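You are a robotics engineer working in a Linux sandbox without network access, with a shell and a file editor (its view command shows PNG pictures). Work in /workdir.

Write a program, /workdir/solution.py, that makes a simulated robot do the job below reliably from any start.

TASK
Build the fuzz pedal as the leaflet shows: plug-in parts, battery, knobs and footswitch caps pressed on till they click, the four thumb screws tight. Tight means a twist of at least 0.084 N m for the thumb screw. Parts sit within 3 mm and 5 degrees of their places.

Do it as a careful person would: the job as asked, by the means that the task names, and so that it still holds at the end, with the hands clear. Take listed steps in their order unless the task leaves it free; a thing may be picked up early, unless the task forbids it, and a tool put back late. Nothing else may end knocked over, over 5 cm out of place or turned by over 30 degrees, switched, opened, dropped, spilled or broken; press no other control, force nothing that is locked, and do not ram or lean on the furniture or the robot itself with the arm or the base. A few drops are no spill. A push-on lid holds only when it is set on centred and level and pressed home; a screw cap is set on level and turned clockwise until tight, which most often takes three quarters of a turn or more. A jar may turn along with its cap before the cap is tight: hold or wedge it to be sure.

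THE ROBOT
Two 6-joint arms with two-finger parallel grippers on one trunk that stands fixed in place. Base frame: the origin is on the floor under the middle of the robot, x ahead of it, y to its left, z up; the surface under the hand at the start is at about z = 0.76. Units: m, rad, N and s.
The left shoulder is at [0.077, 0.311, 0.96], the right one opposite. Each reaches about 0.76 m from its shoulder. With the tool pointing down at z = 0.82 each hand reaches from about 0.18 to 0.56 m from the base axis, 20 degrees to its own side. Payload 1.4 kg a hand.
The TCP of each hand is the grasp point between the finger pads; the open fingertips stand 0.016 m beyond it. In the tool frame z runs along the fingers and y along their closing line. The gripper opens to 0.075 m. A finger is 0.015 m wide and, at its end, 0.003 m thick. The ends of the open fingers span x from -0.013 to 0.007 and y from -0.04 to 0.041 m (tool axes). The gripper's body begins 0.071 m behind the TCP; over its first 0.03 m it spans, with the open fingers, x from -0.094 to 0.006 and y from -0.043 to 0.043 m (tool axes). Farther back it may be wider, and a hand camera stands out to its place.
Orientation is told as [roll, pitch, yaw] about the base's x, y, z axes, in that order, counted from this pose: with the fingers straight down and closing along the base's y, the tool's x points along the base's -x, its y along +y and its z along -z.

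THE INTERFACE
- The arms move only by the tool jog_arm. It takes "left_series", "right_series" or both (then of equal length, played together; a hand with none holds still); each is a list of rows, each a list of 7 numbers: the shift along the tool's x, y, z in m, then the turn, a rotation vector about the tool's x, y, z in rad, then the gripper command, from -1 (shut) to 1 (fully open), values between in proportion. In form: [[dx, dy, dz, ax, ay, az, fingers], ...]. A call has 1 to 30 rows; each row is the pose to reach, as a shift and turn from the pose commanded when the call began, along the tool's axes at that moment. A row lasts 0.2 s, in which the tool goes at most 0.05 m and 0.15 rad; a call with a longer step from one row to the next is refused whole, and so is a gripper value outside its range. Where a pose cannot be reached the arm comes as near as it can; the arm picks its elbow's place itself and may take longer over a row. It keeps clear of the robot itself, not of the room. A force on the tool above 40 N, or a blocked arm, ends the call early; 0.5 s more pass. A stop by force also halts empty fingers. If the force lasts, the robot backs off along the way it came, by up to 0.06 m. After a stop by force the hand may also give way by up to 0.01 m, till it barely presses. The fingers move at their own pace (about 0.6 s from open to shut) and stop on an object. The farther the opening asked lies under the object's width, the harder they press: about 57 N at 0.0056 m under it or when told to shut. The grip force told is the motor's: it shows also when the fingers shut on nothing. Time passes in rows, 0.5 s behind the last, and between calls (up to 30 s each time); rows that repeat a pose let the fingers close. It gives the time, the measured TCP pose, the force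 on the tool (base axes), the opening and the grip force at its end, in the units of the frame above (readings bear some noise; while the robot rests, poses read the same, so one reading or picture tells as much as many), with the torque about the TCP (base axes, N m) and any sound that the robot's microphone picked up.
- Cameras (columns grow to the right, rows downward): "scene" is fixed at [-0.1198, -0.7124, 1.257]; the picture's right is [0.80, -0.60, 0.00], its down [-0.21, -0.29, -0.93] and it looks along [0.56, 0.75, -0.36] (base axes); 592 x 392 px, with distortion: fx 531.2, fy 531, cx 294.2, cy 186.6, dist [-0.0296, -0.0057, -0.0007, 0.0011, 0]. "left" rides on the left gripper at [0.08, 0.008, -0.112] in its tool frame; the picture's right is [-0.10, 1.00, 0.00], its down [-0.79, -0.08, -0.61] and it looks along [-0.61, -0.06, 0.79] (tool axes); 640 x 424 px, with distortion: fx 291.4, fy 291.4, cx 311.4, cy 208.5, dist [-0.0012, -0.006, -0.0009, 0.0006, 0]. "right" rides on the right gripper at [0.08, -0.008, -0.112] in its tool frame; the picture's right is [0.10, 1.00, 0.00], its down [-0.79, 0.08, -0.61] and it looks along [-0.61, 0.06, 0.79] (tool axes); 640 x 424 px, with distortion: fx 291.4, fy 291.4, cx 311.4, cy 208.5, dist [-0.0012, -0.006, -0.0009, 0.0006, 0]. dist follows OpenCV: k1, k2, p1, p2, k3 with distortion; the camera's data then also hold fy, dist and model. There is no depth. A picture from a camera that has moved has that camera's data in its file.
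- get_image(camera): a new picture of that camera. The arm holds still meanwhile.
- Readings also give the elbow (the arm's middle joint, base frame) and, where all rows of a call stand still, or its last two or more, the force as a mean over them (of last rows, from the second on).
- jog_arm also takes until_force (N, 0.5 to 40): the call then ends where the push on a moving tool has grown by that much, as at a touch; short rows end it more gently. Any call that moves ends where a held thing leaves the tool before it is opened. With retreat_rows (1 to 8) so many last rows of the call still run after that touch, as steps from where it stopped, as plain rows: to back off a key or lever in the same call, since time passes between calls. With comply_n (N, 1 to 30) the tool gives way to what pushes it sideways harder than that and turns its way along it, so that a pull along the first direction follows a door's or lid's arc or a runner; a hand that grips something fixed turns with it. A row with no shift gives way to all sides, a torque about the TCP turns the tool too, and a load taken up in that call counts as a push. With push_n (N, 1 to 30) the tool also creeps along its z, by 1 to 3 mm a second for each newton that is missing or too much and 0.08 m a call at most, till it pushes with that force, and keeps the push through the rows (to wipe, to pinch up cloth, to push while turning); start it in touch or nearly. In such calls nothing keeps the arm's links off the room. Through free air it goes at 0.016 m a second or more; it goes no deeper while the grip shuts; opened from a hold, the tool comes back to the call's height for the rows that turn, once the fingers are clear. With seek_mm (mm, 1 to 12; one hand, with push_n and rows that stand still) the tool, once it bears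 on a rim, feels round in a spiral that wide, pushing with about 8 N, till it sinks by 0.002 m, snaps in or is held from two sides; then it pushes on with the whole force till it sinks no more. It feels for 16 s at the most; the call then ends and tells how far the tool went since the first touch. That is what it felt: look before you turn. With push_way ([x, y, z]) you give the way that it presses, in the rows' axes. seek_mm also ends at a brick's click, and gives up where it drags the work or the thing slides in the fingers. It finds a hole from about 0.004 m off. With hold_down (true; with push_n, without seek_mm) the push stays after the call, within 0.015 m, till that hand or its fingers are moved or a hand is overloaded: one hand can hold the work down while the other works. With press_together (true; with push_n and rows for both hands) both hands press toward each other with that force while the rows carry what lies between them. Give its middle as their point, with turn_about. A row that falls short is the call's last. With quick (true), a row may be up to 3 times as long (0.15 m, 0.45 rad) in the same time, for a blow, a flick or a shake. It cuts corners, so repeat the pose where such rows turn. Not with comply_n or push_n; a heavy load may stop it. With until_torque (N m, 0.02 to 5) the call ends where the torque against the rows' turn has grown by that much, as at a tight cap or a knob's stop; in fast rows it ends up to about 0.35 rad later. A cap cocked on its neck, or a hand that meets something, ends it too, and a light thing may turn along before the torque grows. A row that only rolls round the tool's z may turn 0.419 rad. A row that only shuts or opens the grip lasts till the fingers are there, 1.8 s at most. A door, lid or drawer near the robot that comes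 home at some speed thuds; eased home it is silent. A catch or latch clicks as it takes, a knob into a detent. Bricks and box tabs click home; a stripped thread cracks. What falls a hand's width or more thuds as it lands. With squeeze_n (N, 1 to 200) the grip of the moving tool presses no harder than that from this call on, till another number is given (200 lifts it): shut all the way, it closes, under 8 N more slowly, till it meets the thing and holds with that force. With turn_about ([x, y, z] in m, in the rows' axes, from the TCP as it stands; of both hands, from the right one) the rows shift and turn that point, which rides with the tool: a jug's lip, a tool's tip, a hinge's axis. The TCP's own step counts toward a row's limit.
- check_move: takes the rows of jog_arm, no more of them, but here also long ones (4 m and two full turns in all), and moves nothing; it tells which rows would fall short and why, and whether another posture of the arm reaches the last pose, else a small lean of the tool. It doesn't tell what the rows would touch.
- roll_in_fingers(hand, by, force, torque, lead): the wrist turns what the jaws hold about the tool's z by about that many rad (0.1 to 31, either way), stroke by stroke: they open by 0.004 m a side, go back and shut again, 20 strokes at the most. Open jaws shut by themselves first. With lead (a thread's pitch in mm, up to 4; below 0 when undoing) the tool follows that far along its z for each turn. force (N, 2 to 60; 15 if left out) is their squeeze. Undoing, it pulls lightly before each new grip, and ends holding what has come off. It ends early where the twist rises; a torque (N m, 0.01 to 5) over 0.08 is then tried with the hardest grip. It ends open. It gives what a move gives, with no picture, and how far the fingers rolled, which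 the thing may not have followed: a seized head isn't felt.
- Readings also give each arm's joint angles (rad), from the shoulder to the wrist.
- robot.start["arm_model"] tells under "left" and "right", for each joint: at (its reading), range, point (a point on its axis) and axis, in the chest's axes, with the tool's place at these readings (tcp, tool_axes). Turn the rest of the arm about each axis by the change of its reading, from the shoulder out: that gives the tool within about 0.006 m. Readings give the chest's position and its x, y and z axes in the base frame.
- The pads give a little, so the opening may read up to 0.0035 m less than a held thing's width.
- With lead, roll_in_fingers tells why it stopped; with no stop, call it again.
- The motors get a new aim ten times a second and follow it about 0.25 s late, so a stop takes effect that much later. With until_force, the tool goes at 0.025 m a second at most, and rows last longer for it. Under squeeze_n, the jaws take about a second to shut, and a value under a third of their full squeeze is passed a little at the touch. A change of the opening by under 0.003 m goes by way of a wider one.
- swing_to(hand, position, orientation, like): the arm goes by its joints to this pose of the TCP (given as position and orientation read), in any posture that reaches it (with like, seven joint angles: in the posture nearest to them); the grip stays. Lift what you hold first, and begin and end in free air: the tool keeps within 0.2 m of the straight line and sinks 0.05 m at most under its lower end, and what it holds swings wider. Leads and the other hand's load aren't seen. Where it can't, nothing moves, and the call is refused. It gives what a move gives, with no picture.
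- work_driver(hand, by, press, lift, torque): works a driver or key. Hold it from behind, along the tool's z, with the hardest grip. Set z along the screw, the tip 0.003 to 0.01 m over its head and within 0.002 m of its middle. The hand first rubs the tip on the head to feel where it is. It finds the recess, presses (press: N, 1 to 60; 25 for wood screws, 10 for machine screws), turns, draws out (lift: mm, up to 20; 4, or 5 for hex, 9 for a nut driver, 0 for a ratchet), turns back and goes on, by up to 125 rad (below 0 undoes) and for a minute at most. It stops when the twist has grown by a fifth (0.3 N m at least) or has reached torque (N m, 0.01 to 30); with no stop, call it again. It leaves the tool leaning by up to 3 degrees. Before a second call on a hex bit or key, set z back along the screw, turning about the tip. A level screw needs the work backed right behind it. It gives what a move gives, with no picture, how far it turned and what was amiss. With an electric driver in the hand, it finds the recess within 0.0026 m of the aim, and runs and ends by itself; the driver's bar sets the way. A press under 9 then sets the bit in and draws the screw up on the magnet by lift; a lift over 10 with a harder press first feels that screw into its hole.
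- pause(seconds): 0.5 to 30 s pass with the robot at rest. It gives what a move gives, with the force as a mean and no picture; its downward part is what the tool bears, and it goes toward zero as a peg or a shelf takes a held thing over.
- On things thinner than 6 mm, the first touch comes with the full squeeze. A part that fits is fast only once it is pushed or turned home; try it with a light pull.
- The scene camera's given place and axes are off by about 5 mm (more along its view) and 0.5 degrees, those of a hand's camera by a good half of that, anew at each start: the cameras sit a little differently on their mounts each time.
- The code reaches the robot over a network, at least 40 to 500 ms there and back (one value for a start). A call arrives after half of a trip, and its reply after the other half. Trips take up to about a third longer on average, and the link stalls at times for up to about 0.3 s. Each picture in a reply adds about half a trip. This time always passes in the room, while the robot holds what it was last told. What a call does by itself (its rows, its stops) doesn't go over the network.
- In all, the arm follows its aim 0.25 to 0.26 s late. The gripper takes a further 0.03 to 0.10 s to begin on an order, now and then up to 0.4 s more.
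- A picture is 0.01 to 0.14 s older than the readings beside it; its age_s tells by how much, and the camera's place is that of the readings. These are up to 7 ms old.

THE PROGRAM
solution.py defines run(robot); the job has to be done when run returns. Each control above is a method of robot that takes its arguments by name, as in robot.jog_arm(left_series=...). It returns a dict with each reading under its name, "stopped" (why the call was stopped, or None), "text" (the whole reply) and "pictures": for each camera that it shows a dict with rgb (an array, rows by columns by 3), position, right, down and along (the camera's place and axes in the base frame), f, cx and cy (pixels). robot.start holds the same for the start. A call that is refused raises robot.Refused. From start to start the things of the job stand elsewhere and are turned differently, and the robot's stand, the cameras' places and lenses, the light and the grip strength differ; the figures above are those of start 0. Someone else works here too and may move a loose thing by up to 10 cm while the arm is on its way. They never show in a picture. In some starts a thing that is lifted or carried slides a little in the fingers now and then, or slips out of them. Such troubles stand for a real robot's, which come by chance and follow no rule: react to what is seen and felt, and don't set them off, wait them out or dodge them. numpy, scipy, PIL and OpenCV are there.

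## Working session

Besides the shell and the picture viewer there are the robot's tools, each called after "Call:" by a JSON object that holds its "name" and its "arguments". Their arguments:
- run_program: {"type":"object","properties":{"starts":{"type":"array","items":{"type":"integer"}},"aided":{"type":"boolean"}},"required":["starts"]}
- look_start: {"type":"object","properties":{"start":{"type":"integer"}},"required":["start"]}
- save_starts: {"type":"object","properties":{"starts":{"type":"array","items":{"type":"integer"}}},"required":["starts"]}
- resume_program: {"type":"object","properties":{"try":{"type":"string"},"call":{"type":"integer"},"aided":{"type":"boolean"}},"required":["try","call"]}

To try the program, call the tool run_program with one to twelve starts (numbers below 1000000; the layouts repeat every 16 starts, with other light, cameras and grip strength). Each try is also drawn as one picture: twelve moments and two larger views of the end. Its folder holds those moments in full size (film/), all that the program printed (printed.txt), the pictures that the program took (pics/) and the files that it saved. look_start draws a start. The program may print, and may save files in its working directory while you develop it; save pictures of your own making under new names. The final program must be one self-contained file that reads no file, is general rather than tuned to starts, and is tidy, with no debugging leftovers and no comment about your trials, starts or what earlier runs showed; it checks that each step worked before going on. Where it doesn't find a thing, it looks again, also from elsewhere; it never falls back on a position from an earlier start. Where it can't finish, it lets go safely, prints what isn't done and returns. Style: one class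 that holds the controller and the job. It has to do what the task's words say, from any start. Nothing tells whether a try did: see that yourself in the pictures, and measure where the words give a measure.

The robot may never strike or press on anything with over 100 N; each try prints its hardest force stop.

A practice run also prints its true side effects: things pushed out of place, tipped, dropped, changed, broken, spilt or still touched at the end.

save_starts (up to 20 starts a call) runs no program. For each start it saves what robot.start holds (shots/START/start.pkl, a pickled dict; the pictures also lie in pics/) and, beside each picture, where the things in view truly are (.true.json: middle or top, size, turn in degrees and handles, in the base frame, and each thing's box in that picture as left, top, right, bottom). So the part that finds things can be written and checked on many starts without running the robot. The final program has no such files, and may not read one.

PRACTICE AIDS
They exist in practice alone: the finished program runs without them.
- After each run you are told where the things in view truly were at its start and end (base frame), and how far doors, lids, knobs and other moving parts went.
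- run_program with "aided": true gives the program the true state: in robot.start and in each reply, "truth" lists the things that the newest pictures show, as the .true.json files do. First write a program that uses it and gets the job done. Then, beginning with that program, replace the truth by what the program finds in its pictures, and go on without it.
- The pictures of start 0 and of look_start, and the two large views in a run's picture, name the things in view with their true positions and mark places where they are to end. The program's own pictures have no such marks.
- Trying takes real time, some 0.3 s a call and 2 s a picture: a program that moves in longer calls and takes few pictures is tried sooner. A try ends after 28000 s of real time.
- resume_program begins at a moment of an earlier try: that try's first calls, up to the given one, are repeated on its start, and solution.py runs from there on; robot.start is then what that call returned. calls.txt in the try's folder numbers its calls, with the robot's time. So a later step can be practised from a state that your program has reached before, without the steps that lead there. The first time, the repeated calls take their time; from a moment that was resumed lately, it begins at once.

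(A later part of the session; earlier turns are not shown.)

```bash
cd /workdir/runs/017_start2; ls film | head -20 | tr '\n' ' '; python3 - <<'E'
import cv2,glob,numpy as np
fs=sorted(glob.glob('film/*'))
ims=[cv2.imread(f) for f in fs if f.endswith(('png','jpg'))]
ims=[cv2.resize(i[120:390,60:480],None,fx=0.9,fy=0.9,interpolation=cv2.INTER_AREA) for i in ims[:12]]
cv2.imwrite('/workdir/v/f17.png',np.vstack([np.hstack(ims[i:i+4]) for i in (0,4,8)]))
E
sed -n '/===== relay/,$p' printed.txt | grep -E "cand|gripped" | cut -c1-120; head -8 printed.txt | cut -c1-100
```

```text
00_0s.png 01_26s.png 02_77s.png 03_113s.png 04_152s.png 05_195s.png 06_263s.png 07_333s.png 08_411s.png 09_515s.png 10_637s.png 11_747s.png  219 cand relay 54 s0.82 c0.66 [551.9 125.8 785.3] t0 [54, 54, 54]
 232 gripped 19.0 pre: relay s0.93 n46 u2.4 calls 13
 273 cand transistor 24 s0.64 c0.60 [501.5 242.7 785.4] t1 [23, 23, 23]
 281 gripped 10.2 pre: transistor s0.60 n40 u1.9 calls 8
 321 cand transistor -2 s0.05 c0.15 [503.8 125.6 786.4] t2 [-2, -3, -3]
 330 cand battery  []
  16 cand battery 89 s0.69 c0.60 [547.4 228.6 785.1] t2 [89, 89, 86]
  16 cand relay 64 s0.79 c0.67 [549.1 126.4 786.0] t2 [63, 63, 63]
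  16 cand capacitor 26 s0.49 c0.66 [619.7 102.3 784.1] t1 [26, 26, 26]
  16 cand capacitor 26 s0.50 c0.65 [565.3 86.5 785.3] t1 [26, 20, 20]
  16 cand chip 10 s0.44 c0.66 [655.4 260.0 783.9] t0 [10, 10, 10]
  16 cand transistor 28 s0.58 c0.66 [498.8 243.6 787.4] t4 [17, 16, 16]
  16 cand transistor 17 s0.54 c0.38 [499.3 141.6 786.9] t4 [7, 6, 6]
  20 tour enclosure s0.72 n343 u3.1 [576.1  -24.99 758.41] yaw 0.0 tilt 0.1
```

View /workdir/v/f17.png

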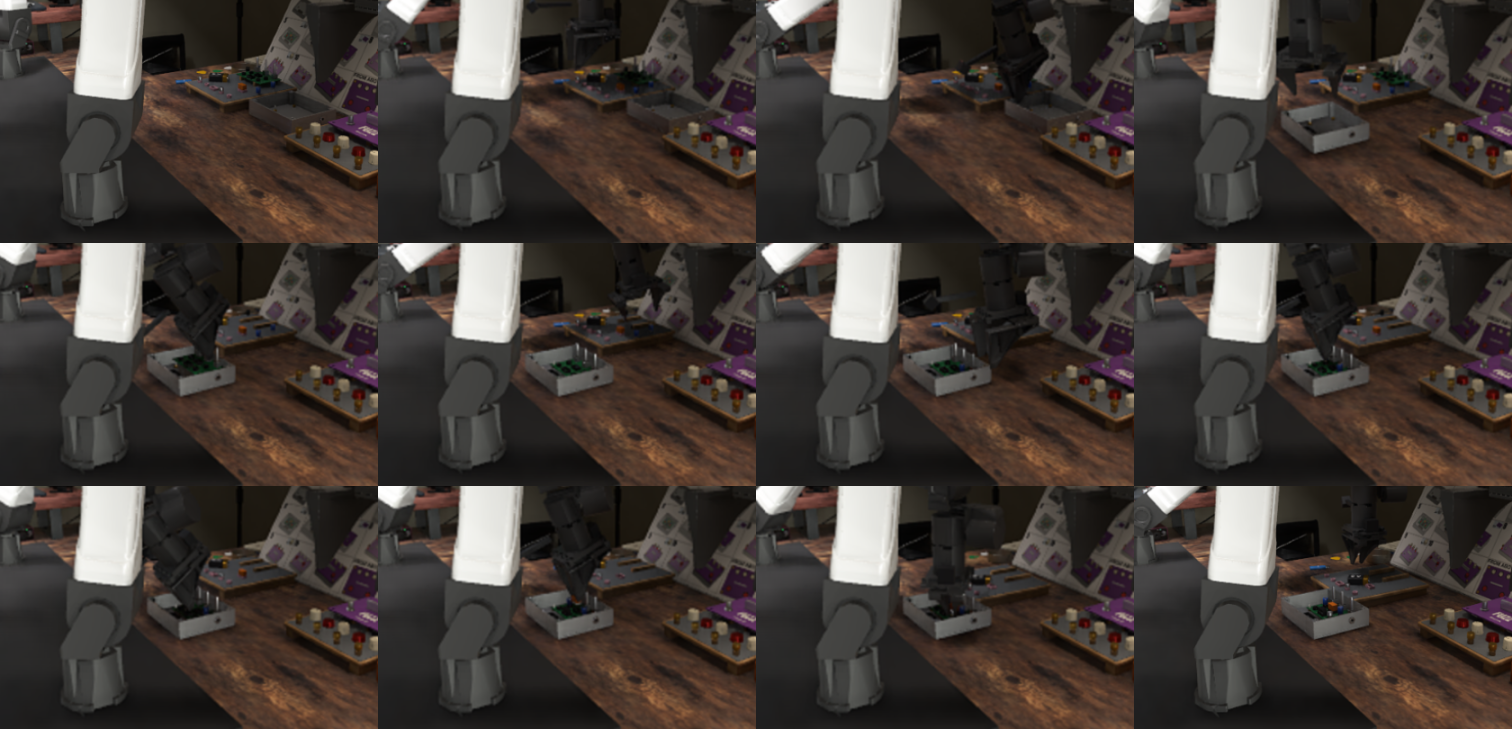

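```bash
cd /workdir/dev; python3 - <<'E'
from ed import *
sub('c_const','"enclosure": 0.0,','"enclosure": 0.002,')
sub('d_belief','''        if fit.surprise > 4.5:
            step =''','''        if fit.surprise > 4.5 and thing.name != "hand":
            step =''','''        self.note(robot.start)
''','''        self.snaps = 0
        self.note(robot.start)
''','''    def note(self, reply):
''','''    def note(self, reply):
        self.snaps += "snap" in str(reply.get("heard"))
''')
cut('e_find','    def candidates(self','    def likeliness(','''    def candidates(self, thing, views, middle, half, guesses=()):
        """Poses in the area, or near the guesses, at which the views show the thing; the best come first."""
        pictures = [self.free_tints(view, thing) for view in views]
        spots = self.spots(thing, pictures, middle, half, 9 if thing.name in ("transistor", "chip") else 4)
        found = []
        for spot, guess in [(spot, None) for spot in spots] + [(apply(pose, thing.shape.middle), pose) for pose in guesses]:
            near = [picture for picture in pictures if inside(picture.view, project(picture.view, spot), 12)]
            near = sorted(near, key=lambda picture: np.linalg.norm(spot - picture.view.pose[:3, 3])
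                          + picture.hidden[tuple(project(picture.view, spot).astype(int)[::-1])])[:5]
            if not near:
                continue
            sights = [(picture.view, self.blockers(picture.view, thing, spot)) for picture in near]
            slack = (9 if thing.name in ("chip", "battery") else 6) * MM
            for pose in self.rough_poses(thing, near, sights, spot, slack) if guess is None else [guess]:
                resting = apply(pose, thing.shape.skin)[:, 2].min() < self.ground(spot[None], thing)[0] + MM
                for covariance in [doubt(0.8, 1.2, 7, 7)] + [doubt(0.6, 0.5, 0.7, 6)] * int(resting):
                    fit = match(sights, thing.shape, pose, covariance + doubt(1.5 * (guess is not None), 0, 0, 0))
                    merit, fit.tinted = self.colour_merit(thing, fit.pose, near)
                    fit.merit = (fit.merit + merit + self.likeliness(thing, fit.pose)) / np.sqrt(len(near))
                    fit.doubt = covariance
                    if fit.count > 14:
                        found.append(fit)
        return sorted(found, key=lambda fit: -fit.merit)

''')
sub('e_find','''def find_outline(self, thing, view, middle, half, yaws):
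        """Finds one of the large things, which all lie level, by its outline."""
        level = frame((*middle, self.table.pose[2, 3] + DECKS[thing.name]))''','''def find_outline(self, thing, view, middle, half, yaws, height=None):
        """Finds one of the large things, which all lie level, by its outline."""
        level = frame((*middle, self.table.pose[2, 3] + (height or DECKS[thing.name])))''')
cut('g_handle','    def rate_places(','    def free_spot(','''    def rate_places(self, hand, grips, chosen, places, maps, room, open_maps=None):
        """For each of a thing's places and each chosen grip, how well the hand holds it there, with that room to open."""
        tools = (np.array(places)[:, None] @ grips.poses[chosen]).reshape(-1, 4, 4)
        widths = np.tile(grips.widths[chosen], len(places))
        rates = self.rate(hand, tools, np.minimum(widths + room, WIDEST), maps if open_maps is None else open_maps)
        good = np.isfinite(rates)
        rates[good] = (rates[good] + self.rate(hand, shifted(tools[good], -UP * MM), widths[good] - MM, maps)) / 2
        scores = np.full((len(places), len(grips.widths)), -np.inf)
        scores[:, chosen] = rates.reshape(len(places), -1)
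        return scores

''')
sub('g_handle','[thing.pose], self.height_maps(), 9 * MM)[0]','[thing.pose], maps, 9 * MM, self.height_maps())[0]',
'''        fits = self.candidates(thing, views, point[:2], (0.012, 0.012))
        if not fits or fits[0].merit < LEAST_MERIT:''','''        fits = self.candidates(thing, views, point[:2], [0.006 + thing.shape.reach / 2] * 2, [thing.pose])
        if not fits or fits[0].merit < LEAST_MERIT or fits[0].tinted < LEAST_TINTED:''',
'''        self.loosen(hand.held, doubt(0.2, 0.6, 1, 0.5))
        self.look(hand, hand.held)''','''        if hand.width < hand.held_width - 2.5 * MM:
            raise Setback(f"the {hand.held.name} has slipped out of the fingers")
        self.look(hand)
        if hand.held.name in DECKS:
            self.loosen(hand.held, doubt(0.2, 0.6, 1, 0.5))
            self.measure(self.views[-1], hand.held)''','''        hand.held = thing
''','''        hand.held, hand.held_width = thing, hand.width
''')
cut('g_handle','    def aim(self',None,'''    def aim(self, hand, seat):
        """Looks at the held thing and at what it goes into."""
        self.check_hold(hand)
        if not self.views[-1].fits.get(id(seat.base), Record(taken=False)).taken:
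            raise Setback(f"the {seat.base.name} is not where it was")

    def enter(self, hand, seat):
        """Lowers the held thing into its seat; where it meets the rim instead, it tries again close by."""
        thing, snaps = hand.held, self.snaps
        self.travel(hand, self.hold_over(hand, seat, seat.depth + 12 * MM))
        self.aim(hand, seat)
        self.line_up(hand, seat, seat.depth + 4 * MM)
        for offset in PECKS:
            self.aim(hand, seat)
            self.line_up(hand, seat, seat.depth + 1.8 * MM, offset)
            self.glide(hand, self.hold_over(hand, seat, seat.depth - 4 * MM, offset), pace=0.001, learning=0)
            for force in (*seat.nudges, None):
                if self.snaps > snaps or self.miss(seat, thing)[2] < seat.depth - 2.6 * MM:
                    return
                if force:
                    self.push(hand, thing.pose[:3, 3], -np.outer([force - 2, force, force, force, 1, 1], UP))
            self.glide(hand, shifted(hand.pose, UP * 4 * MM), pace=0.002, learning=0)
        raise Setback(f"the {thing.name} does not go in")

    def press(self, hand, point, most, snaps):
        """Presses down on the point, harder and harder, till more clicks than these have been heard; then once more."""
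        for force in np.arange(7, most + 1, 3):
            home = self.snaps > snaps
            self.push(hand, point, -np.outer([force - 2, force, force] if not home else [8] * 3, UP))
            if home or hand.adrift:
                break
        self.relax(hand)
        return self.snaps > snaps

    def press_home(self, hand, seat):
        """Presses with the shut fingertips on a part that is in its seat but has not clicked."""
        thing, snaps = seat.thing, self.snaps
        top = apply(thing.pose, (0, 0, thing.shape.high[2]))
        yaws, leans = np.reshape(np.meshgrid(np.arange(0, 360, 15) * DEG, np.arange(0, 21, 5) * DEG), (2, -1))
        tools = frame(top, leaning(yaws, leans)) @ frame(-FINGERTIPS)
        tool = tools[self.rate(hand, shifted(tools, -2 * MM * UP), 0.0, self.height_maps(thing)).argmax()]
        self.travel(hand, shifted(tool, UP * 8 * MM), 0.0)
        self.look(hand)
        tool = shifted(tool, apply(thing.pose, (0, 0, thing.shape.high[2])) - top)
        self.settle(hand, shifted(tool, UP * 3 * MM), np.r_[[0.6 * MM] * 2, MM, [3 * DEG] * 3], FINGERTIPS)
        self.glide(hand, shifted(tool, -UP * 2 * MM), pace=0.002, learning=0)
        clicked = self.press(hand, apply(hand.pose, FINGERTIPS), seat.force, snaps)
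        self.glide(hand, shifted(hand.pose, UP * 0.02), pace=0.005)
        return clicked
''')
sub('d_belief','''        view.fits[id(thing)] = fit
        if fit.support < least_support(thing) + 0.1 * (fit.surprise > 4.5):
            return False''','''        view.fits[id(thing)] = fit
        fit.taken = fit.support >= least_support(thing) + 0.1 * (fit.surprise > 4.5)
        if not fit.taken:
            return False''')
sub('e_find','''        self.take_in(view, thing, fit)
        view.fits[id(thing)] = fit
''','''        self.take_in(view, thing, fit)
''')
sub('c_const','LEAST_MERIT = 8.0\n','LEAST_MERIT, LEAST_TINTED = 8.0, 0.22\nFINGERTIPS = np.array([1, 0, FINGER_END]) * MM\n')
open('/workdir/src/c_const.py','a').write('''# What lies on each hand's side: a plate on a tray, and the small parts.
KIT = {"left": ("board", "parts tray", "battery", "relay", "capacitor", "capacitor", "chip", "transistor", "transistor"),
       "right": ("panel", "panel tray", "cap", "cap", "knob", "knob", "knob", "screw", "screw", "screw", "screw")}
''')
sub('d_belief','''mount=inverse(tool) @ make_view(start["pictures"][side]).read, held=None, adrift=False)''','''mount=inverse(tool) @ make_view(start["pictures"][side]).read, held=None, adrift=False)''',
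'''        self.snaps = 0
''','''        self.snaps = 0
        self.enclosure = self.add("enclosure")
        for hand in self.hands:
            hand.plate, hand.tray, *hand.parts = [self.add(name) for name in KIT[hand.side]]
''','''parent=None, pose=None)
        self.things''','''parent=None, pose=None, fitted=False)
        self.things''')
open('/workdir/src/h_job.py','w').write('''
    # ------------------------------------------------------------ searching

    def find_plate(self, hand):
        """Finds the board or the panel: as it is laid out, or else lying on the tray or the table."""
        plate, side = hand.plate, np.sign(hand.arm.base[1])
        spots = [(0.58, 0.2 * side), (0.56, 0.12 * side), (0.56, 0.28 * side), (0.4, 0.2 * side), (0.4, 0.04 * side)]
        if plate.pose is not None:
            spots.insert(0, plate.pose[:2, 3])
        for x, y in spots:
            view, = self.tour(hand, [self.raised(hand, frame((x - 0.13, y, 0.955), TOOL_DOWN))])
            for height in (DECKS[plate.name], DECKS[hand.tray.name] - plate.shape.low[2], -plate.shape.low[2], 0.014):
                if self.find_outline(plate, view, (x, y), (0.1, 0.1), np.arange(0, 360, 7.5) * DEG, height):
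                    return
        raise Setback(f"the {plate.name} is not to be seen")

    def find_enclosure(self, hand, near):
        """Finds the enclosure anew, somewhere about this point of the table."""
        box = self.enclosure
        for bearing in (0, 30, -30):
            view, = self.tour(hand, [self.viewpoint(hand, np.array([*near, TABLE_HEIGHT + 0.01]), bearing * DEG, 0.22)])
            if self.find_outline(box, view, near, (0.1, 0.08), np.arange(-24, 25, 4) * DEG):
                self.tour(hand, self.viewpoints(hand, box, 2), box)
                return
        raise Setback("the enclosure is not to be seen")

    def survey(self, hand):
        """Finds the hand's tray and the parts that are still on it."""
        tray = hand.tray
        middle = hand.plate.pose[:3, 3] - (0.05, 0, 0.013) if tray.pose is None else tray.pose[:3, 3].copy()
        self.tour(hand, [self.viewpoint(hand, middle + (x, y, 0), bearing * DEG, distance) for x, y, bearing, distance in TRAY_VIEWS])
        if not any(self.find_outline(tray, view, middle[:2], (0.06, 0.06), np.arange(-15, 16, 3) * DEG) for view in self.views[-len(TRAY_VIEWS):]):
            raise Setback(f"the {tray.name} is not to be seen")
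        loose = [thing for thing in hand.parts if thing.pose is None or thing.pose[0, 3] > tray.pose[0, 3] - 0.11]
        for thing in loose:
            thing.pose = None
        for thing in loose:
            for fit in self.candidates(thing, self.views[-len(TRAY_VIEWS):], tray.pose[:2, 3], (0.115, 0.105))[:1]:
                self.put(thing, self.table, fit.pose, fit.doubt + doubt(1, 1, 0, 0))

    def search(self, hand, thing, middle):
        """Looks for a small part about this point; the likeliest finds get a close look."""
        point = np.r_[middle, self.ground(np.array([middle]))[0] + 8 * MM]
        views = self.tour(hand, [self.viewpoint(hand, point, bearing * DEG, 0.19) for bearing in (-40, 0, 40)])
        fits = self.candidates(thing, views, middle, (0.075, 0.075))
        for attempt in range(2):
            if fits and fits[0].merit > LEAST_MERIT / 2:
                self.put(thing, self.table, fits[0].pose, fits[0].doubt + doubt(1, 1, 0, 0))
                if self.inspect(hand, thing):
                    return True
                fits = [fit for fit in fits if np.linalg.norm(fit.pose[:3, 3] - fits[0].pose[:3, 3]) > 0.015]
        thing.pose = None
        return False

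    def locate(self, hand, thing):
        """Makes sure where a loose thing is, searching for it ever further afield if it is not where it was."""
        if thing is hand.plate:
            if not self.measure(self.tour(hand, self.viewpoints(hand, thing, 1))[0], thing):
                self.find_plate(hand)
                self.tour(hand, self.viewpoints(hand, thing, 2), thing)
            return
        if thing.pose is not None and self.inspect(hand, thing):
            return
        side, tray = np.sign(hand.arm.base[1]), hand.tray.pose[:2, 3]
        last = tray if thing.pose is None else thing.pose[:2, 3].copy()
        areas = [tray + (x, y) for x in (-0.05, 0.05) for y in (-0.05, 0.05)]
        areas += [np.array((x, y * side)) for x in (0.3, 0.42) for y in (-0.1, 0.02, 0.14, 0.26, 0.38)]
        areas += [np.array((x, y * side)) for x in (0.52, 0.6) for y in (0.0, 0.36)]
        for middle in [last] + sorted(areas, key=lambda area: np.linalg.norm(area - last)):
            if self.search(hand, thing, middle):
                return
        raise Setback(f"a {thing.name} is not to be found")

    # ------------------------------------------------------------ the job

    def fetch_enclosure(self, hand):
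        """Slides the enclosure to where the hand can work in it from straight above."""
        box = self.enclosure
        goal = frame((*BENCHES[hand.side], self.table.pose[2, 3] + DECKS["enclosure"]))
        for attempt in range(4):
            self.find_enclosure(hand, (0.56, -0.02) if box.pose is None else box.pose[:2, 3].copy())
            if np.linalg.norm(box.pose[:2, 3] - goal[:2, 3]) < 0.02 and abs(yaw_of(box.pose)) < 12 * DEG:
                return
            goal[2, 3] = box.pose[2, 3]
            self.grip(hand, box, self.plan(hand, box, [goal]))
            for place in [frame((0.385, *box.pose[1:3, 3]))] * int(box.pose[0, 3] > 0.42) + [goal]:
                self.glide(hand, place @ inverse(box.local), pace=0.008, learning=0)
            self.glide(hand, shifted(goal, (goal - box.pose)[:3, 3] * (0.8, 0.8, 0)) @ inverse(box.local), pace=0.005, learning=0)
            self.let_go(hand, self.table)
        raise Setback("the enclosure does not slide into reach")

    def take(self, hand, seat):
        """Picks the part up so that it can go into the seat; it is set down and gripped anew where one grip will not do."""
        thing = seat.thing
        for attempt in range(4):
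            grip = self.plan(hand, thing, [seat.base.pose @ place for place in seat.places])
            self.grip(hand, thing, grip)
            self.lift(hand)
            if grip.direct:
                seat.place = seat.places[grip.choice]
                return
            self.set_down(hand, grip.place)
            self.locate(hand, thing)
        raise Setback(f"the {thing.name} does not come to lie well")

    def sits(self, seat, height):
        """Whether the part is in its seat, at most that high over it."""
        misses = [step_between(seat.base.pose @ place, seat.thing.pose) for place in seat.places]
        miss = min(misses, key=lambda each: abs(each[5]))
        return np.linalg.norm(miss[:2]) < 2.2 * MM and miss[2] < height and np.linalg.norm(miss[3:5]) < 9 * DEG

    def fit_part(self, hand, seat):
        """One go at getting the part into its seat and making it fast."""
        thing = seat.thing
        self.locate(hand, thing)
        if not self.sits(seat, seat.depth - 1.5 * MM):
            self.take(hand, seat)
            snaps = self.snaps
            self.enter(hand, seat)
            self.glide(hand, self.hold_over(hand, seat, -2 * MM), pace=0.002, learning=0)
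            seat.clicked = not seat.force or self.press(hand, thing.pose[:3, 3], seat.force, snaps)
            self.let_go(hand, seat.base)
            self.locate(hand, thing)
            if not self.sits(seat, seat.depth - 1.5 * MM):
                raise Setback(f"the {thing.name} is not in its seat")
        if seat.force and not (seat.clicked or self.press_home(hand, seat)):
            raise Setback(f"the {thing.name} does not click")
        self.attach(thing, seat.base)
        thing.fitted = True

    def recover(self, hand):
        """Frees the hand after a setback: what it still holds is set down on the table."""
        thing = hand.held
        if thing is None or hand.width < hand.held_width - 2.5 * MM or thing is self.enclosure:
            if thing is not None:
                self.attach(thing, self.table)
                self.put(thing, self.table, shifted(thing.pose, UP * (self.ground(thing.pose[None, :3, 3], thing)[0] - thing.pose[2, 3])), doubt(5, 2, 5, 10))
            hand.held = None
            self.relax(hand, min(hand.width + 7 * MM, WIDEST))
            self.glide(hand, shifted(hand.pose, UP * 0.02), pace=0.005)
            return
        self.glide(hand, shifted(hand.pose, UP * 0.02), pace=0.005, learning=0)
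        spot = self.free_spot(hand, self.height_maps(), thing.shape.reach)
        turned = np.arctan2(*(spot - hand.arm.base[:2])[::-1]) - np.arctan2(*(thing.pose[:3, 3] - hand.arm.base)[1::-1])
        rotation = about_z(turned) @ thing.pose[:3, :3]
        self.set_down(hand, frame((*spot, self.table.pose[2, 3] - (thing.shape.skin @ rotation[2]).min()), rotation))

    def install(self, hand, seat):
        """Fits one part, starting over after each setback."""
        spare = [thing for thing in [hand.plate, *hand.parts] if thing.name == seat.name and not thing.fitted]
        seat.thing = min(spare, key=lambda thing: np.inf if thing.pose is None else thing.pose[0, 3])
        for attempt in range(5):
            try:
                if attempt:
                    self.recover(hand)
                    if not all(self.measure(view, seat.base) for view in self.tour(hand, self.viewpoints(hand, seat.base, 1))):
                        self.find_enclosure(hand, self.enclosure.pose[:2, 3].copy())
                return self.fit_part(hand, seat)
            except Setback as setback:
                print(f"Setback: {setback}.")
                reason = setback
        raise reason

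    @staticmethod
    def seats(name, base, spots, yaws, depth, nudges, force, play):
        return [Record(name=name, base=base, depth=depth * MM, nudges=nudges, force=force, play=play, thing=None, clicked=False,
                       places=[frame(np.array(spot) * MM, about_z(yaw * DEG)) for yaw in yaws]) for spot in spots]

    def prepare(self):
        box, board, around = self.enclosure, self.left.plate, range(0, 360, 15)
        self.inner = (self.seats("board", box, [(19, 0, 12.2)], [0], 7.8, (3,), 0, 0.4)
                      + self.seats("capacitor", board, [(0.7, -31, 0), (0.7, 31, 0)], around, 5.4, (5, 9), 22, 6)
                      + self.seats("chip", board, [(-22.3, 0, 0)], [0, 180], 5.4, (5, 9), 22, 1.2)
                      + self.seats("relay", board, [(0.7, 0, 0)], [0, 180], 5.4, (5, 9), 22, 1.2)
                      + self.seats("transistor", board, [(-22.3, -31, 0), (-22.3, 31, 0)], around, 5.4, (5, 9), 22, 6)
                      + self.seats("battery", box, [(-36.5, 0, 5)], [0], 5, (5, 9), 25, 0.8))
        self.find_plate(self.left)
        self.survey(self.left)
        self.fetch_enclosure(self.left)
''')
sub('/workdir/dev/tr.py','''def say(b,*a): print(f'{N(b):4d}',*a,flush=True)''','''LOG=[None]
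def say(b,*a):
    if LOG[0] is None: LOG[0]=open('log.txt','w') if isinstance(b.robot,Logged) else sys.stdout
    print(f'{N(b):4d}',*a,file=LOG[0],flush=True)
def checkpoint(b,label=''):
    if isinstance(b.robot,Logged): freeze(b,f'ck{b.robot.n}.pkl'); say(b,'CK',label)
prog.print=lambda *a: (print(*a,file=LOG[0] or sys.stdout,flush=True))''','def a_cand(b,r,n,t,views,mid,half):','def a_cand(b,r,n,t,views,*a):',
'''wrapm('tour',a_tour)''','''wrapm('tour',a_tour)
wrapm('sits',lambda b,r,n,seat,h:say(b,'sits',r,mi(b,seat,seat.thing)) if getattr(seat,'place',None) is not None else None)
wrapm('find_outline',lambda b,r,n,t,*a:say(b,'outline',t.name,r,ps(t.pose) if r else ''))
wrapm('press_home',lambda b,r,n,*a:say(b,'PRESS_HOME',r))
wrapm('inspect',lambda b,r,n,h,t:snap(b,'insp',[t] if r else [],3) if r else say(b,'NOT THERE'))''','''    return ' '.join''' if False else '''def sound(r): return ' '.join(l for l in r['text'].split('\\n') if not re.match(r'(clock|(left|right)[_ ]|chest|truth)',l))[:300]''','''def sound(r): return ' '.join(l for l in r['text'].split('\\n') if not re.match(r'(clock|(left|right)(_| joints)|chest|truth)',l))[:200]''',
'''[1:4]])
wrapm('candidates\'''','''[1:4]])
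wrapm('candidates\'''')
E
cat > x6.py <<'E'
from tr import *
def go(b,seats,h):
    out=[]
    for i,s in enumerate(seats):
        if s.thing is not None and s.thing.fitted: continue
        say(b,'=====',s.name,i,f'cpu {time.process_time():.0f}'); n=N(b)
        try: b.install(h,s); out.append(f'{s.name[:4]} {N(b)-n}')
        except Setback as e:
            say(b,'GIVE UP',e); out.append(f'{s.name} FAILED')
            if s.name in DECKS: break
            b.recover(h); s.thing.fitted=True
        checkpoint(b,s.name)
    print(*out,sep=', ')
def run(robot):
    b=PedalBuilder(Logged(robot))
    try:
        b.prepare(); checkpoint(b,'prepared'); go(b,b.inner,b.left)
    except Setback as e: say(b,'SETBACK',e); print(e); checkpoint(b,'setback')
E
sed -i 's/from x8/from x6/' ../solution.py; python3 -c "import x6"; python3 - <<'E'
import sys; sys.path.insert(0,'/workdir/dev')
from tr import *
import glob
r=Replay(glob.glob('/workdir/runs/017_start1')[0]); b=PedalBuilder(r)
try: b.prepare()
except Done as e: print(e)
E
```

```text
   2 outline board True [618.79 189.32 797.1 ] yaw 2.3 tilt 0.0
  16 outline parts tray True [564.25 184.96 786.01] yaw 0.3 tilt 0.0
  16 cand battery 84 s0.68 c0.61 [539.1 224.4 785.8] t1 [84, 83, 82]
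  16 cand relay 28 s0.62 c0.61 [629.5 105.9 785.6] t3 [28, 27, 27]
  16 cand capacitor 42 s0.77 c0.61 [469.2 224.1 786.6] t2 [42, 33, 28]
  16 cand capacitor 28 s0.51 c0.69 [582.7 104.1 786.4] t1 [28, 27, 27]
  16 cand chip 45 s0.62 c0.76 [490.2 184.7 787.1] t0 [45, 45, 43]
  16 cand transistor 34 s0.58 c0.68 [476.2 267.9 786.4] t1 [33, 19, 17]
  16 cand transistor 14 s0.48 c0.35 [521.3 173.9 785.2] t1 [13, 4, 4]
  18 outline enclosure True [567.64 -13.07 760.47] yaw 0.3 tilt 0.0
  23 tour enclosure s0.70 n349 u2.8 ; enclosure s0.74 n459 u2.7 [567.96 -12.9  760.08] yaw 0.6 tilt 0.1
  23 plan enclosure direct contact [-25.1 71.0 30.0] w 3.0 lean 22 23
diverged at 26: get_image instead of jog_arm
```

Call:
{"name": "run_program", "arguments": {"starts": [0,1,2,3,4,5]}}

```text
start 0: the program ran to its end; ended at 3716 s after 1690 calls; force stops 0; side effects: none; picture: runs/018_start0/film.png
truly, at the start (base frame, m): circuit board middle [0.618, 0.178, 0.817], turned -90.0 degrees; pedal face panel middle [0.589, -0.217, 0.805], turned -93.0 degrees; transistor middle [0.478, 0.139, 0.793], turned -103.0 degrees; transistor middle [0.553, 0.208, 0.793], turned -160.0 degrees; capacitor middle [0.552, 0.09, 0.795], turned -123.0 degrees; capacitor middle [0.589, 0.256, 0.795], turned 116.0 degrees; amplifier chip middle [0.559, 0.134, 0.791], turned 69.0 degrees; relay middle [0.613, 0.101, 0.794], turned 38.0 degrees; pedal battery middle [0.489, 0.194, 0.8], turned 18.0 degrees; thumb screw middle [0.464, -0.138, 0.796], turned 177.0 degrees; thumb screw middle [0.461, -0.186, 0.796], turned 177.0 degrees; thumb screw middle [0.465, -0.253, 0.795], turned 28.0 degrees; thumb screw middle [0.456, -0.282, 0.796], turned 177.0 degrees; pedal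 knob middle [0.503, -0.14, 0.794], turned -93.0 degrees; pedal knob middle [0.499, -0.212, 0.794], turned -43.0 degrees; pedal knob middle [0.495, -0.284, 0.794], turned 7.0 degrees
truly, at the end (base frame, m): circuit board middle [0.384, 0.016, 0.792], turned -92.0 degrees; pedal face panel middle [0.589, -0.217, 0.805], turned -93.0 degrees; capacitor middle [0.552, 0.09, 0.795], turned -123.0 degrees; capacitor middle [0.589, 0.256, 0.795], turned 116.0 degrees; pedal battery middle [0.328, 0.019, 0.775], turned -93.0 degrees; thumb screw middle [0.464, -0.138, 0.796], turned 177.0 degrees; thumb screw middle [0.461, -0.186, 0.796], turned 177.0 degrees; thumb screw middle [0.465, -0.253, 0.795], turned 28.0 degrees; thumb screw middle [0.456, -0.282, 0.796], turned 177.0 degrees; pedal knob middle [0.503, -0.14, 0.794], turned -93.0 degrees; pedal knob middle [0.499, -0.212, 0.794], turned -43.0 degrees; pedal knob middle [0.495, -0.284, 0.794], turned 7.0 degrees; footswitch cap middle [0.501, -0.176, 0.791], turned -93.0 degrees; footswitch cap middle [0.497, -0.248, 0.791], turned -93.0 degrees; fuzz pedal case middle [0.365, 0.017, 0.778], turned -93.0 degrees; pedal lid board middle [0.546, -0.215, 0.779], turned -93.0 degrees
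boar 64, capacitor FAILED, capacitor FAILED, chip FAILED, relay FAILED, transistor FAILED, transistor FAILED, batt 509

start 1: the program ran to its end; ended at 4912 s after 1902 calls; force stops 0; side effects: none; picture: runs/018_start1/film.png
truly, at the start (base frame, m): circuit board middle [0.618, 0.178, 0.817], turned -90.0 degrees; pedal face panel middle [0.606, -0.218, 0.805], turned -90.0 degrees; transistor middle [0.476, 0.261, 0.793], turned -51.0 degrees; transistor middle [0.52, 0.167, 0.793], turned 82.0 degrees; capacitor middle [0.581, 0.097, 0.795], turned -20.0 degrees; capacitor middle [0.468, 0.217, 0.795], turned 33.0 degrees; amplifier chip middle [0.489, 0.178, 0.792], turned -90.0 degrees; relay middle [0.627, 0.099, 0.794], turned 63.0 degrees; pedal battery middle [0.538, 0.218, 0.795], turned -86.0 degrees; thumb screw middle [0.475, -0.133, 0.795], turned -81.0 degrees; thumb screw middle [0.465, -0.177, 0.795], turned -8.0 degrees; thumb screw middle [0.477, -0.242, 0.796], turned 180.0 degrees; thumb screw middle [0.477, -0.29, 0.796], turned 180.0 degrees; pedal knob middle [0.516, -0.146, 0.794], turned -90.0 degrees; pedal knob middle [0.516, -0.218, 0.794], turned -40.0 degrees; pedal knob middle [0.516, -0.29, 0.794], turned 10.0 degrees
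truly, at the end (base frame, m): circuit board middle [0.382, 0.029, 0.792], turned -81.0 degrees; pedal face panel middle [0.606, -0.218, 0.805], turned -90.0 degrees; transistor middle [0.364, -0.005, 0.781], turned 102.0 degrees; transistor middle [0.653, -0.109, 0.765], turned -72.0 degrees; capacitor middle [0.377, 0.06, 0.784], turned 8.0 degrees; capacitor middle [0.386, -0.001, 0.784], turned -14.0 degrees; amplifier chip middle [0.359, 0.026, 0.78], turned -81.0 degrees; relay middle [0.382, 0.03, 0.783], turned 99.0 degrees; pedal battery middle [0.434, 0.186, 0.817], turned -66.0 degrees; thumb screw middle [0.475, -0.133, 0.795], turned -81.0 degrees; thumb screw middle [0.465, -0.177, 0.795], turned -8.0 degrees; thumb screw middle [0.477, -0.242, 0.796], turned -180.0 degrees; thumb screw middle [0.477, -0.29, 0.796], turned -180.0 degrees; pedal knob middle [0.516, -0.146, 0.794], turned -90.0 degrees; pedal knob middle [0.516, -0.218, 0.794], turned -40.0 degrees; pedal knob middle [0.516, -0.29, 0.794], turned 10.0 degrees
boar 57, capa 52, capa 60, chip FAILED, rela 67, transistor FAILED, transistor FAILED, battery FAILED

start 2: the program ran to its end; ended at 2714 s after 1089 calls; force stops 0; side effects: none; picture: runs/018_start2/film.png
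truly, at the start (base frame, m): circuit board middle [0.618, 0.178, 0.817], turned -90.0 degrees; pedal face panel middle [0.606, -0.218, 0.805], turned -90.0 degrees; transistor middle [0.489, 0.246, 0.794], turned -90.0 degrees; transistor middle [0.489, 0.144, 0.794], turned -90.0 degrees; capacitor middle [0.555, 0.09, 0.795], turned 70.0 degrees; capacitor middle [0.609, 0.106, 0.795], turned -58.0 degrees; amplifier chip middle [0.645, 0.264, 0.791], turned -127.0 degrees; relay middle [0.538, 0.13, 0.795], turned -90.0 degrees; pedal battery middle [0.536, 0.232, 0.795], turned -40.0 degrees; thumb screw middle [0.477, -0.146, 0.796], turned -180.0 degrees; thumb screw middle [0.477, -0.194, 0.796], turned -180.0 degrees; thumb screw middle [0.477, -0.242, 0.796], turned -180.0 degrees; thumb screw middle [0.477, -0.29, 0.796], turned -180.0 degrees; pedal knob middle [0.516, -0.146, 0.794], turned -90.0 degrees; pedal knob middle [0.516, -0.218, 0.794], turned -40.0 degrees; pedal knob middle [0.516, -0.29, 0.794], turned 10.0 degrees
truly, at the end (base frame, m): circuit board middle [0.364, 0.04, 0.795], turned -90.0 degrees; pedal face panel middle [0.606, -0.218, 0.805], turned -90.0 degrees; capacitor middle [0.363, 0.01, 0.785], turned 58.0 degrees; capacitor middle [0.357, 0.205, 0.769], turned 54.0 degrees; pedal battery middle [0.31, 0.026, 0.776], turned -91.0 degrees; thumb screw middle [0.477, -0.146, 0.796], turned -180.0 degrees; thumb screw middle [0.477, -0.194, 0.796], turned -180.0 degrees; thumb screw middle [0.477, -0.242, 0.796], turned -180.0 degrees; thumb screw middle [0.477, -0.29, 0.796], turned -180.0 degrees; pedal knob middle [0.516, -0.146, 0.794], turned -90.0 degrees; pedal knob middle [0.516, -0.218, 0.794], turned -40.0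 degrees; pedal knob middle [0.516, -0.29, 0.794], turned 10.0 degrees; footswitch cap middle [0.516, -0.182, 0.791], turned -90.0 degrees; footswitch cap middle [0.516, -0.254, 0.791], turned -90.0 degrees; fuzz pedal case middle [0.347, 0.025, 0.778], turned -91.0 degrees; echo pedal footswitch middle [0.494, -0.485, 0.806], slid to -0.0 (shut 0.0, open 0.002)
truly, parts that move: echo pedal footswitch slides from 0 (shut) to 2 (open) mm: -0 at the start, -0 to -0 on the way, -0 at the end
boar 38, capa 50, capacitor FAILED, chip FAILED, relay FAILED, transistor FAILED, transistor FAILED, batt 87

start 3: the program ran to its end; ended at 5060 s after 2081 calls; force stops 0; side effects: none; picture: runs/018_start3/film.png
truly, at the start (base frame, m): circuit board middle [0.618, 0.178, 0.817], turned -90.0 degrees; pedal face panel middle [0.606, -0.218, 0.805], turned -90.0 degrees; transistor middle [0.473, 0.18, 0.793], turned -140.0 degrees; transistor middle [0.538, 0.167, 0.793], turned 104.0 degrees; capacitor middle [0.564, 0.151, 0.795], turned 32.0 degrees; capacitor middle [0.463, 0.101, 0.791], turned -77.0 degrees; amplifier chip middle [0.625, 0.261, 0.791], turned -164.0 degrees; relay middle [0.592, 0.1, 0.794], turned -109.0 degrees; pedal battery middle [0.538, 0.218, 0.795], turned -86.0 degrees; thumb screw middle [0.477, -0.146, 0.796], turned -180.0 degrees; thumb screw middle [0.477, -0.194, 0.796], turned -180.0 degrees; thumb screw middle [0.463, -0.221, 0.795], turned 92.0 degrees; thumb screw middle [0.477, -0.29, 0.796], turned -180.0 degrees; pedal knob middle [0.516, -0.146, 0.794], turned -90.0 degrees; pedal knob middle [0.516, -0.218, 0.794], turned -40.0 degrees; pedal knob middle [0.516, -0.29, 0.794], turned 10.0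 degrees
truly, at the end (base frame, m): circuit board middle [0.375, 0.014, 0.801], turned -92.0 degrees; pedal face panel middle [0.606, -0.218, 0.805], turned -90.0 degrees; transistor middle [0.394, 0.258, 0.767], turned -3.0 degrees; transistor middle [0.387, 0.348, 0.767], turned 47.0 degrees; capacitor middle [0.339, 0.275, 0.769], turned 19.0 degrees; capacitor middle [0.367, 0.198, 0.769], turned -157.0 degrees; amplifier chip middle [0.297, 0.168, 0.766], turned 106.0 degrees; relay middle [0.397, 0.149, 0.769], turned -71.0 degrees; pedal battery middle [0.322, 0.031, 0.775], turned -99.0 degrees; thumb screw middle [0.477, -0.146, 0.796], turned -180.0 degrees; thumb screw middle [0.477, -0.194, 0.796], turned -180.0 degrees; thumb screw middle [0.463, -0.221, 0.795], turned 92.0 degrees; thumb screw middle [0.477, -0.29, 0.796], turned -180.0 degrees; pedal knob middle [0.516, -0.146, 0.794], turned -90.0 degrees; pedal knob middle [0.516, -0.218, 0.794], turned -40.0 degrees; pedal knob middle [0.516, -0.29, 0.794], turned 10.0 degrees
boar 69, capacitor FAILED, capacitor FAILED, chip FAILED, relay FAILED, transistor FAILED, transistor FAILED, batt 869

start 4: the program ran to its end; ended at 2541 s after 982 calls; force stops 0; side effects: none; picture: runs/018_start4/film.png
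truly, at the start (base frame, m): circuit board middle [0.582, 0.197, 0.817], turned -93.0 degrees; pedal face panel middle [0.633, -0.212, 0.805], turned -91.0 degrees; transistor middle [0.435, 0.242, 0.793], turned 80.0 degrees; transistor middle [0.475, 0.124, 0.793], turned -80.0 degrees; capacitor middle [0.594, 0.116, 0.795], turned -92.0 degrees; amplifier chip middle [0.604, 0.277, 0.791], turned -144.0 degrees; relay middle [0.443, 0.281, 0.794], turned -92.0 degrees; pedal battery middle [0.492, 0.272, 0.795], turned -49.0 degrees; thumb screw middle [0.503, -0.152, 0.795], turned 180.0 degrees; thumb screw middle [0.504, -0.187, 0.796], turned 179.0 degrees; thumb screw middle [0.497, -0.224, 0.795], turned 167.0 degrees; thumb screw middle [0.49, -0.277, 0.795], turned 72.0 degrees; pedal knob middle [0.543, -0.139, 0.794], turned -91.0 degrees; pedal knob middle [0.543, -0.211, 0.794], turned -41.0 degrees; pedal knob middle [0.542, -0.283, 0.794], turned 9.0 degrees; footswitch cap middle [0.543, -0.175, 0.791], turned -91.0 degrees
truly, at the end (base frame, m): circuit board middle [0.388, 0.025, 0.797], turned -91.0 degrees; pedal face panel middle [0.633, -0.212, 0.805], turned -91.0 degrees; capacitor middle [0.386, -0.006, 0.789], turned 21.0 degrees; capacitor middle [0.387, 0.056, 0.789], turned -80.0 degrees; amplifier chip middle [0.335, 0.213, 0.766], turned 114.0 degrees; relay middle [0.333, 0.313, 0.769], turned -46.0 degrees; pedal battery middle [0.335, 0.026, 0.775], turned -91.0 degrees; thumb screw middle [0.503, -0.152, 0.795], turned 180.0 degrees; thumb screw middle [0.504, -0.187, 0.796], turned 179.0 degrees; thumb screw middle [0.497, -0.224, 0.795], turned 167.0 degrees; thumb screw middle [0.49, -0.277, 0.795], turned 72.0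 degrees; pedal knob middle [0.543, -0.139, 0.794], turned -91.0 degrees; pedal knob middle [0.543, -0.211, 0.794], turned -41.0 degrees; pedal knob middle [0.542, -0.283, 0.794], turned 9.0 degrees; footswitch cap middle [0.543, -0.175, 0.791], turned -91.0 degrees; footswitch cap middle [0.542, -0.247, 0.791], turned -91.0 degrees
boar 35, capa 48, capa 55, chip FAILED, relay FAILED, transistor FAILED, transistor FAILED, batt 77

start 5: the program ran to its end; ended at 4133 s after 1688 calls; force stops 0; side effects: none; picture: runs/018_start5/film.png
truly, at the start (base frame, m): circuit board middle [0.618, 0.178, 0.817], turned -90.0 degrees; pedal face panel middle [0.593, -0.21, 0.805], turned -89.0 degrees; transistor middle [0.525, 0.172, 0.793], turned -65.0 degrees; transistor middle [0.521, 0.102, 0.793], turned -74.0 degrees; capacitor middle [0.493, 0.264, 0.795], turned 156.0 degrees; capacitor middle [0.629, 0.265, 0.795], turned 141.0 degrees; amplifier chip middle [0.488, 0.114, 0.798], turned -99.0 degrees; relay middle [0.561, 0.131, 0.794], turned 30.0 degrees; pedal battery middle [0.538, 0.218, 0.795], turned -86.0 degrees; thumb screw middle [0.463, -0.14, 0.796], turned -179.0 degrees; thumb screw middle [0.464, -0.188, 0.796], turned -179.0 degrees; thumb screw middle [0.464, -0.236, 0.796], turned -179.0 degrees; thumb screw middle [0.465, -0.284, 0.796], turned -179.0 degrees; pedal knob middle [0.502, -0.139, 0.794], turned -89.0 degrees; pedal knob middle [0.503, -0.211, 0.794], turned -39.0 degrees; pedal knob middle [0.504, -0.283, 0.794], turned 11.0 degrees
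truly, at the end (base frame, m): circuit board middle [0.385, 0.022, 0.795], turned -97.0 degrees; pedal face panel middle [0.593, -0.21, 0.805], turned -89.0 degrees; transistor middle [0.4, 0.253, 0.767], turned -180.0 degrees; transistor middle [0.309, 0.165, 0.767], turned -73.0 degrees; capacitor middle [0.379, -0.008, 0.787], turned -84.0 degrees; capacitor middle [0.386, 0.053, 0.787], turned 163.0 degrees; amplifier chip middle [0.368, 0.194, 0.766], turned 114.0 degrees; relay middle [0.34, 0.284, 0.769], turned 130.0 degrees; pedal battery middle [0.333, 0.031, 0.775], turned -95.0 degrees; thumb screw middle [0.463, -0.14, 0.796], turned -179.0 degrees; thumb screw middle [0.464, -0.188, 0.796], turned -179.0 degrees; thumb screw middle [0.464, -0.236, 0.796], turned -179.0 degrees; thumb screw middle [0.465, -0.284, 0.796], turned -179.0 degrees; pedal knob middle [0.502, -0.139, 0.794], turned -89.0 degrees; pedal knob middle [0.503, -0.211, 0.794], turned -39.0 degrees; pedal knob middle [0.504, -0.283, 0.794], turned 11.0 degrees
boar 34, capa 49, capa 53, chip FAILED, relay FAILED, transistor FAILED, transistor FAILED, batt 797
```

```bash
cd /workdir/runs; for s in 0 1 2 3 4 5; do echo "== $s"; grep -E "Setback|=====" 018_start$s/log.txt | sed -e 's/Setback: the //; s/ *\([0-9]*\) ===== \([a-z]*\).*/#\2@\1/' | uniq -c | awk '{$1=($1>1?$1"x":"")};1' | tr '\n' '|' | cut -c1-900; echo; done
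```

```text
== 0
 #board@52| #capacitor@116| capacitor lies where it cannot be gripped.|2x Setback: no grip takes the capacitor where it is to go.| capacitor lies where it cannot be gripped.| Setback: no grip takes the capacitor where it is to go.| #capacitor@173|5x capacitor lies where it cannot be gripped.| #chip@229| fingers did not close on the chip.| board is not where it was.| chip has slipped out of the fingers.| fingers did not close on the chip.| chip lies where it cannot be gripped.| #relay@383|5x relay does not come to lie well.| #transistor@932|2x fingers did not close on the transistor.|3x transistor lies where it cannot be gripped.| #transistor@1081|5x transistor lies where it cannot be gripped.| #battery@1181|2x battery does not go in.| battery is not in its seat.|

== 1
 #board@43| #capacitor@100| #capacitor@152| #chip@212| chip is not in its seat.| Setback: a chip is not to be found.| chip has slipped out of the fingers.| Setback: a chip is not to be found.| fingers did not close on the chip.| #relay@879| #transistor@946| transistor is not in its seat.| transistor has slipped out of the fingers.| fingers did not close on the transistor.|2x transistor has slipped out of the fingers.| #transistor@1171| transistor lies where it cannot be gripped.| transistor has slipped out of the fingers.| left arm was stopped on its way.| transistor has slipped out of the fingers.| board is not where it was.| #battery@1306|5x Setback: a battery is not to be found.|

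== 2
 #board@43| #capacitor@81| #capacitor@131|5x board is not where it was.| #chip@323|5x board is not where it was.| #relay@485|5x board is not where it was.| #transistor@663|5x board is not where it was.| #transistor@830|5x board is not where it was.| #battery@1002|

== 3
 #board@42| board has slipped out of the fingers.| #capacitor@111|5x board is not where it was.| #capacitor@316|5x board is not where it was.| #chip@526|5x board is not where it was.| #relay@696|5x board is not where it was.| #transistor@864|5x board is not where it was.| #transistor@1033|5x board is not where it was.| #battery@1212|4x battery does not go in.|

== 4
 #board@51| #capacitor@86| #capacitor@134| #chip@189|5x board is not where it was.| #relay@375|5x board is not where it was.| #transistor@563|5x board is not where it was.| #transistor@737|5x board is not where it was.| #battery@905|

== 5
 #board@45| #capacitor@79| #capacitor@128| #chip@181|5x board is not where it was.| #relay@370|5x board is not where it was.| #transistor@541|5x board is not where it was.| #transistor@716|5x board is not where it was.| #battery@891|4x battery does not go in.|
```

```bash
cd /workdir/runs; sed -n '/===== capacitor 2/,/Setback/p' 018_start5/log.txt | cut -c1-140 | head -60
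```

```text
 128 ===== capacitor 2 cpu 75
 134 cand capacitor 34 s0.63 c0.72 [621.5 274.0 783.6] t0 [33, 32, 24]
 134 plan capacitor direct contact [0.0 0.0 13.7] w 10.6 lean 31 30
 146 gripped 9.7 pre: capacitor s0.63 n41 u0.9 calls 12
 148 lifted 9.7 capacitor unseen [12.5 -0.0 21.9]
 150  aim board s0.61 n438 u3.6 capacitor unseen [-1.5 -0.8 17.2][-0.3 0.3 -0.1]
 156  lined 6 [0.0 -0.3 9.4][-0.4 -0.3 0.3]
 157  aim board s0.62 n425 u2.7 capacitor unseen [0.1 -0.6 9.6][-0.5 -0.4 0.3]
 161  lined 4 [-0.1 -0.2 6.7][-0.5 -0.4 1.2]
 162   down [1.1 -0.9 3.6][-0.2 -0.4 0.2] [-1.7 1.1 1.9]
 163   push 1 [1.1 -0.9 3.6][-0.2 -0.4 0.1] [-0.3 0.1 -0.2]
 164   push 1 [-0.0 -0.8 2.5][-0.3 -0.1 0.1] [0.7 -1.8 -0.9]
 164 ENTERED capacitor
 165   down [0.4 -0.4 1.7][-0.1 -0.2 -0.0] [-1.8 2.6 2.9]
 166   push 7 [-0.4 -0.3 0.7][-0.2 -0.0 -0.0] [0.0 0.9 5.9]
 167   push 10 [-0.8 -0.8 -0.6][-0.4 -0.0 -0.1] [0.9 -2.1 7.0]
 168   !! None heard: snap
 168   push 13 [-1.5 -0.7 -3.2][-0.5 0.1 -0.1] [0.0 -0.6 9.3]
 169   push 8 [-1.1 -0.7 -3.2][-0.5 -0.1 -0.0] [0.5 -0.8 6.6]
 181 cand capacitor 27 s0.70 c0.54 [377.1 53.5 776.7] t1 [27, 27, 27]
 181 sits True [-0.6 -0.1 -0.6][1.1 0.3 -1.3]
 181 CK capacitor
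 181 ===== chip 3 cpu 84
 188 cand chip 28 s0.52 c0.66 [480.1 120.5 792.7] t1 [26, 8, 7]
 188 plan chip direct contact [0.0 0.0 10.4] w 10.7 lean 1 0
 194 gripped 9.9 pre: chip s0.62 n44 u0.9 calls 6
 196 lifted 9.9 chip unseen [0.2 -0.0 24.2]
 199  aim board s0.48 n412 u2.6 chip unseen [-0.1 1.2 15.9][0.2 0.1 -0.1]
 207  lined 8 [-0.2 0.3 10.2][-0.3 0.2 -1.6]
 208  aim board s0.51 n408 u1.9 chip unseen [0.1 0.0 10.3][-0.4 0.2 -1.6]
 212  lined 4 [-0.3 -0.1 6.9][-0.0 0.4 -0.4]
 213   down [0.7 -1.1 4.4][-0.3 0.1 -0.3] [0.2 -0.2 2.5]
 214   push 1 [0.6 -1.1 4.3][-0.3 0.1 -0.3] [-1.3 1.3 0.1]
 215   push 1 [0.3 -0.7 3.0][-0.3 0.1 -0.3] [-1.0 1.8 -1.0]
 216   down [0.5 -0.9 5.6][-0.4 -0.0 -0.3] [0.8 0.3 -2.9]
Setback: the board is not where it was.
```

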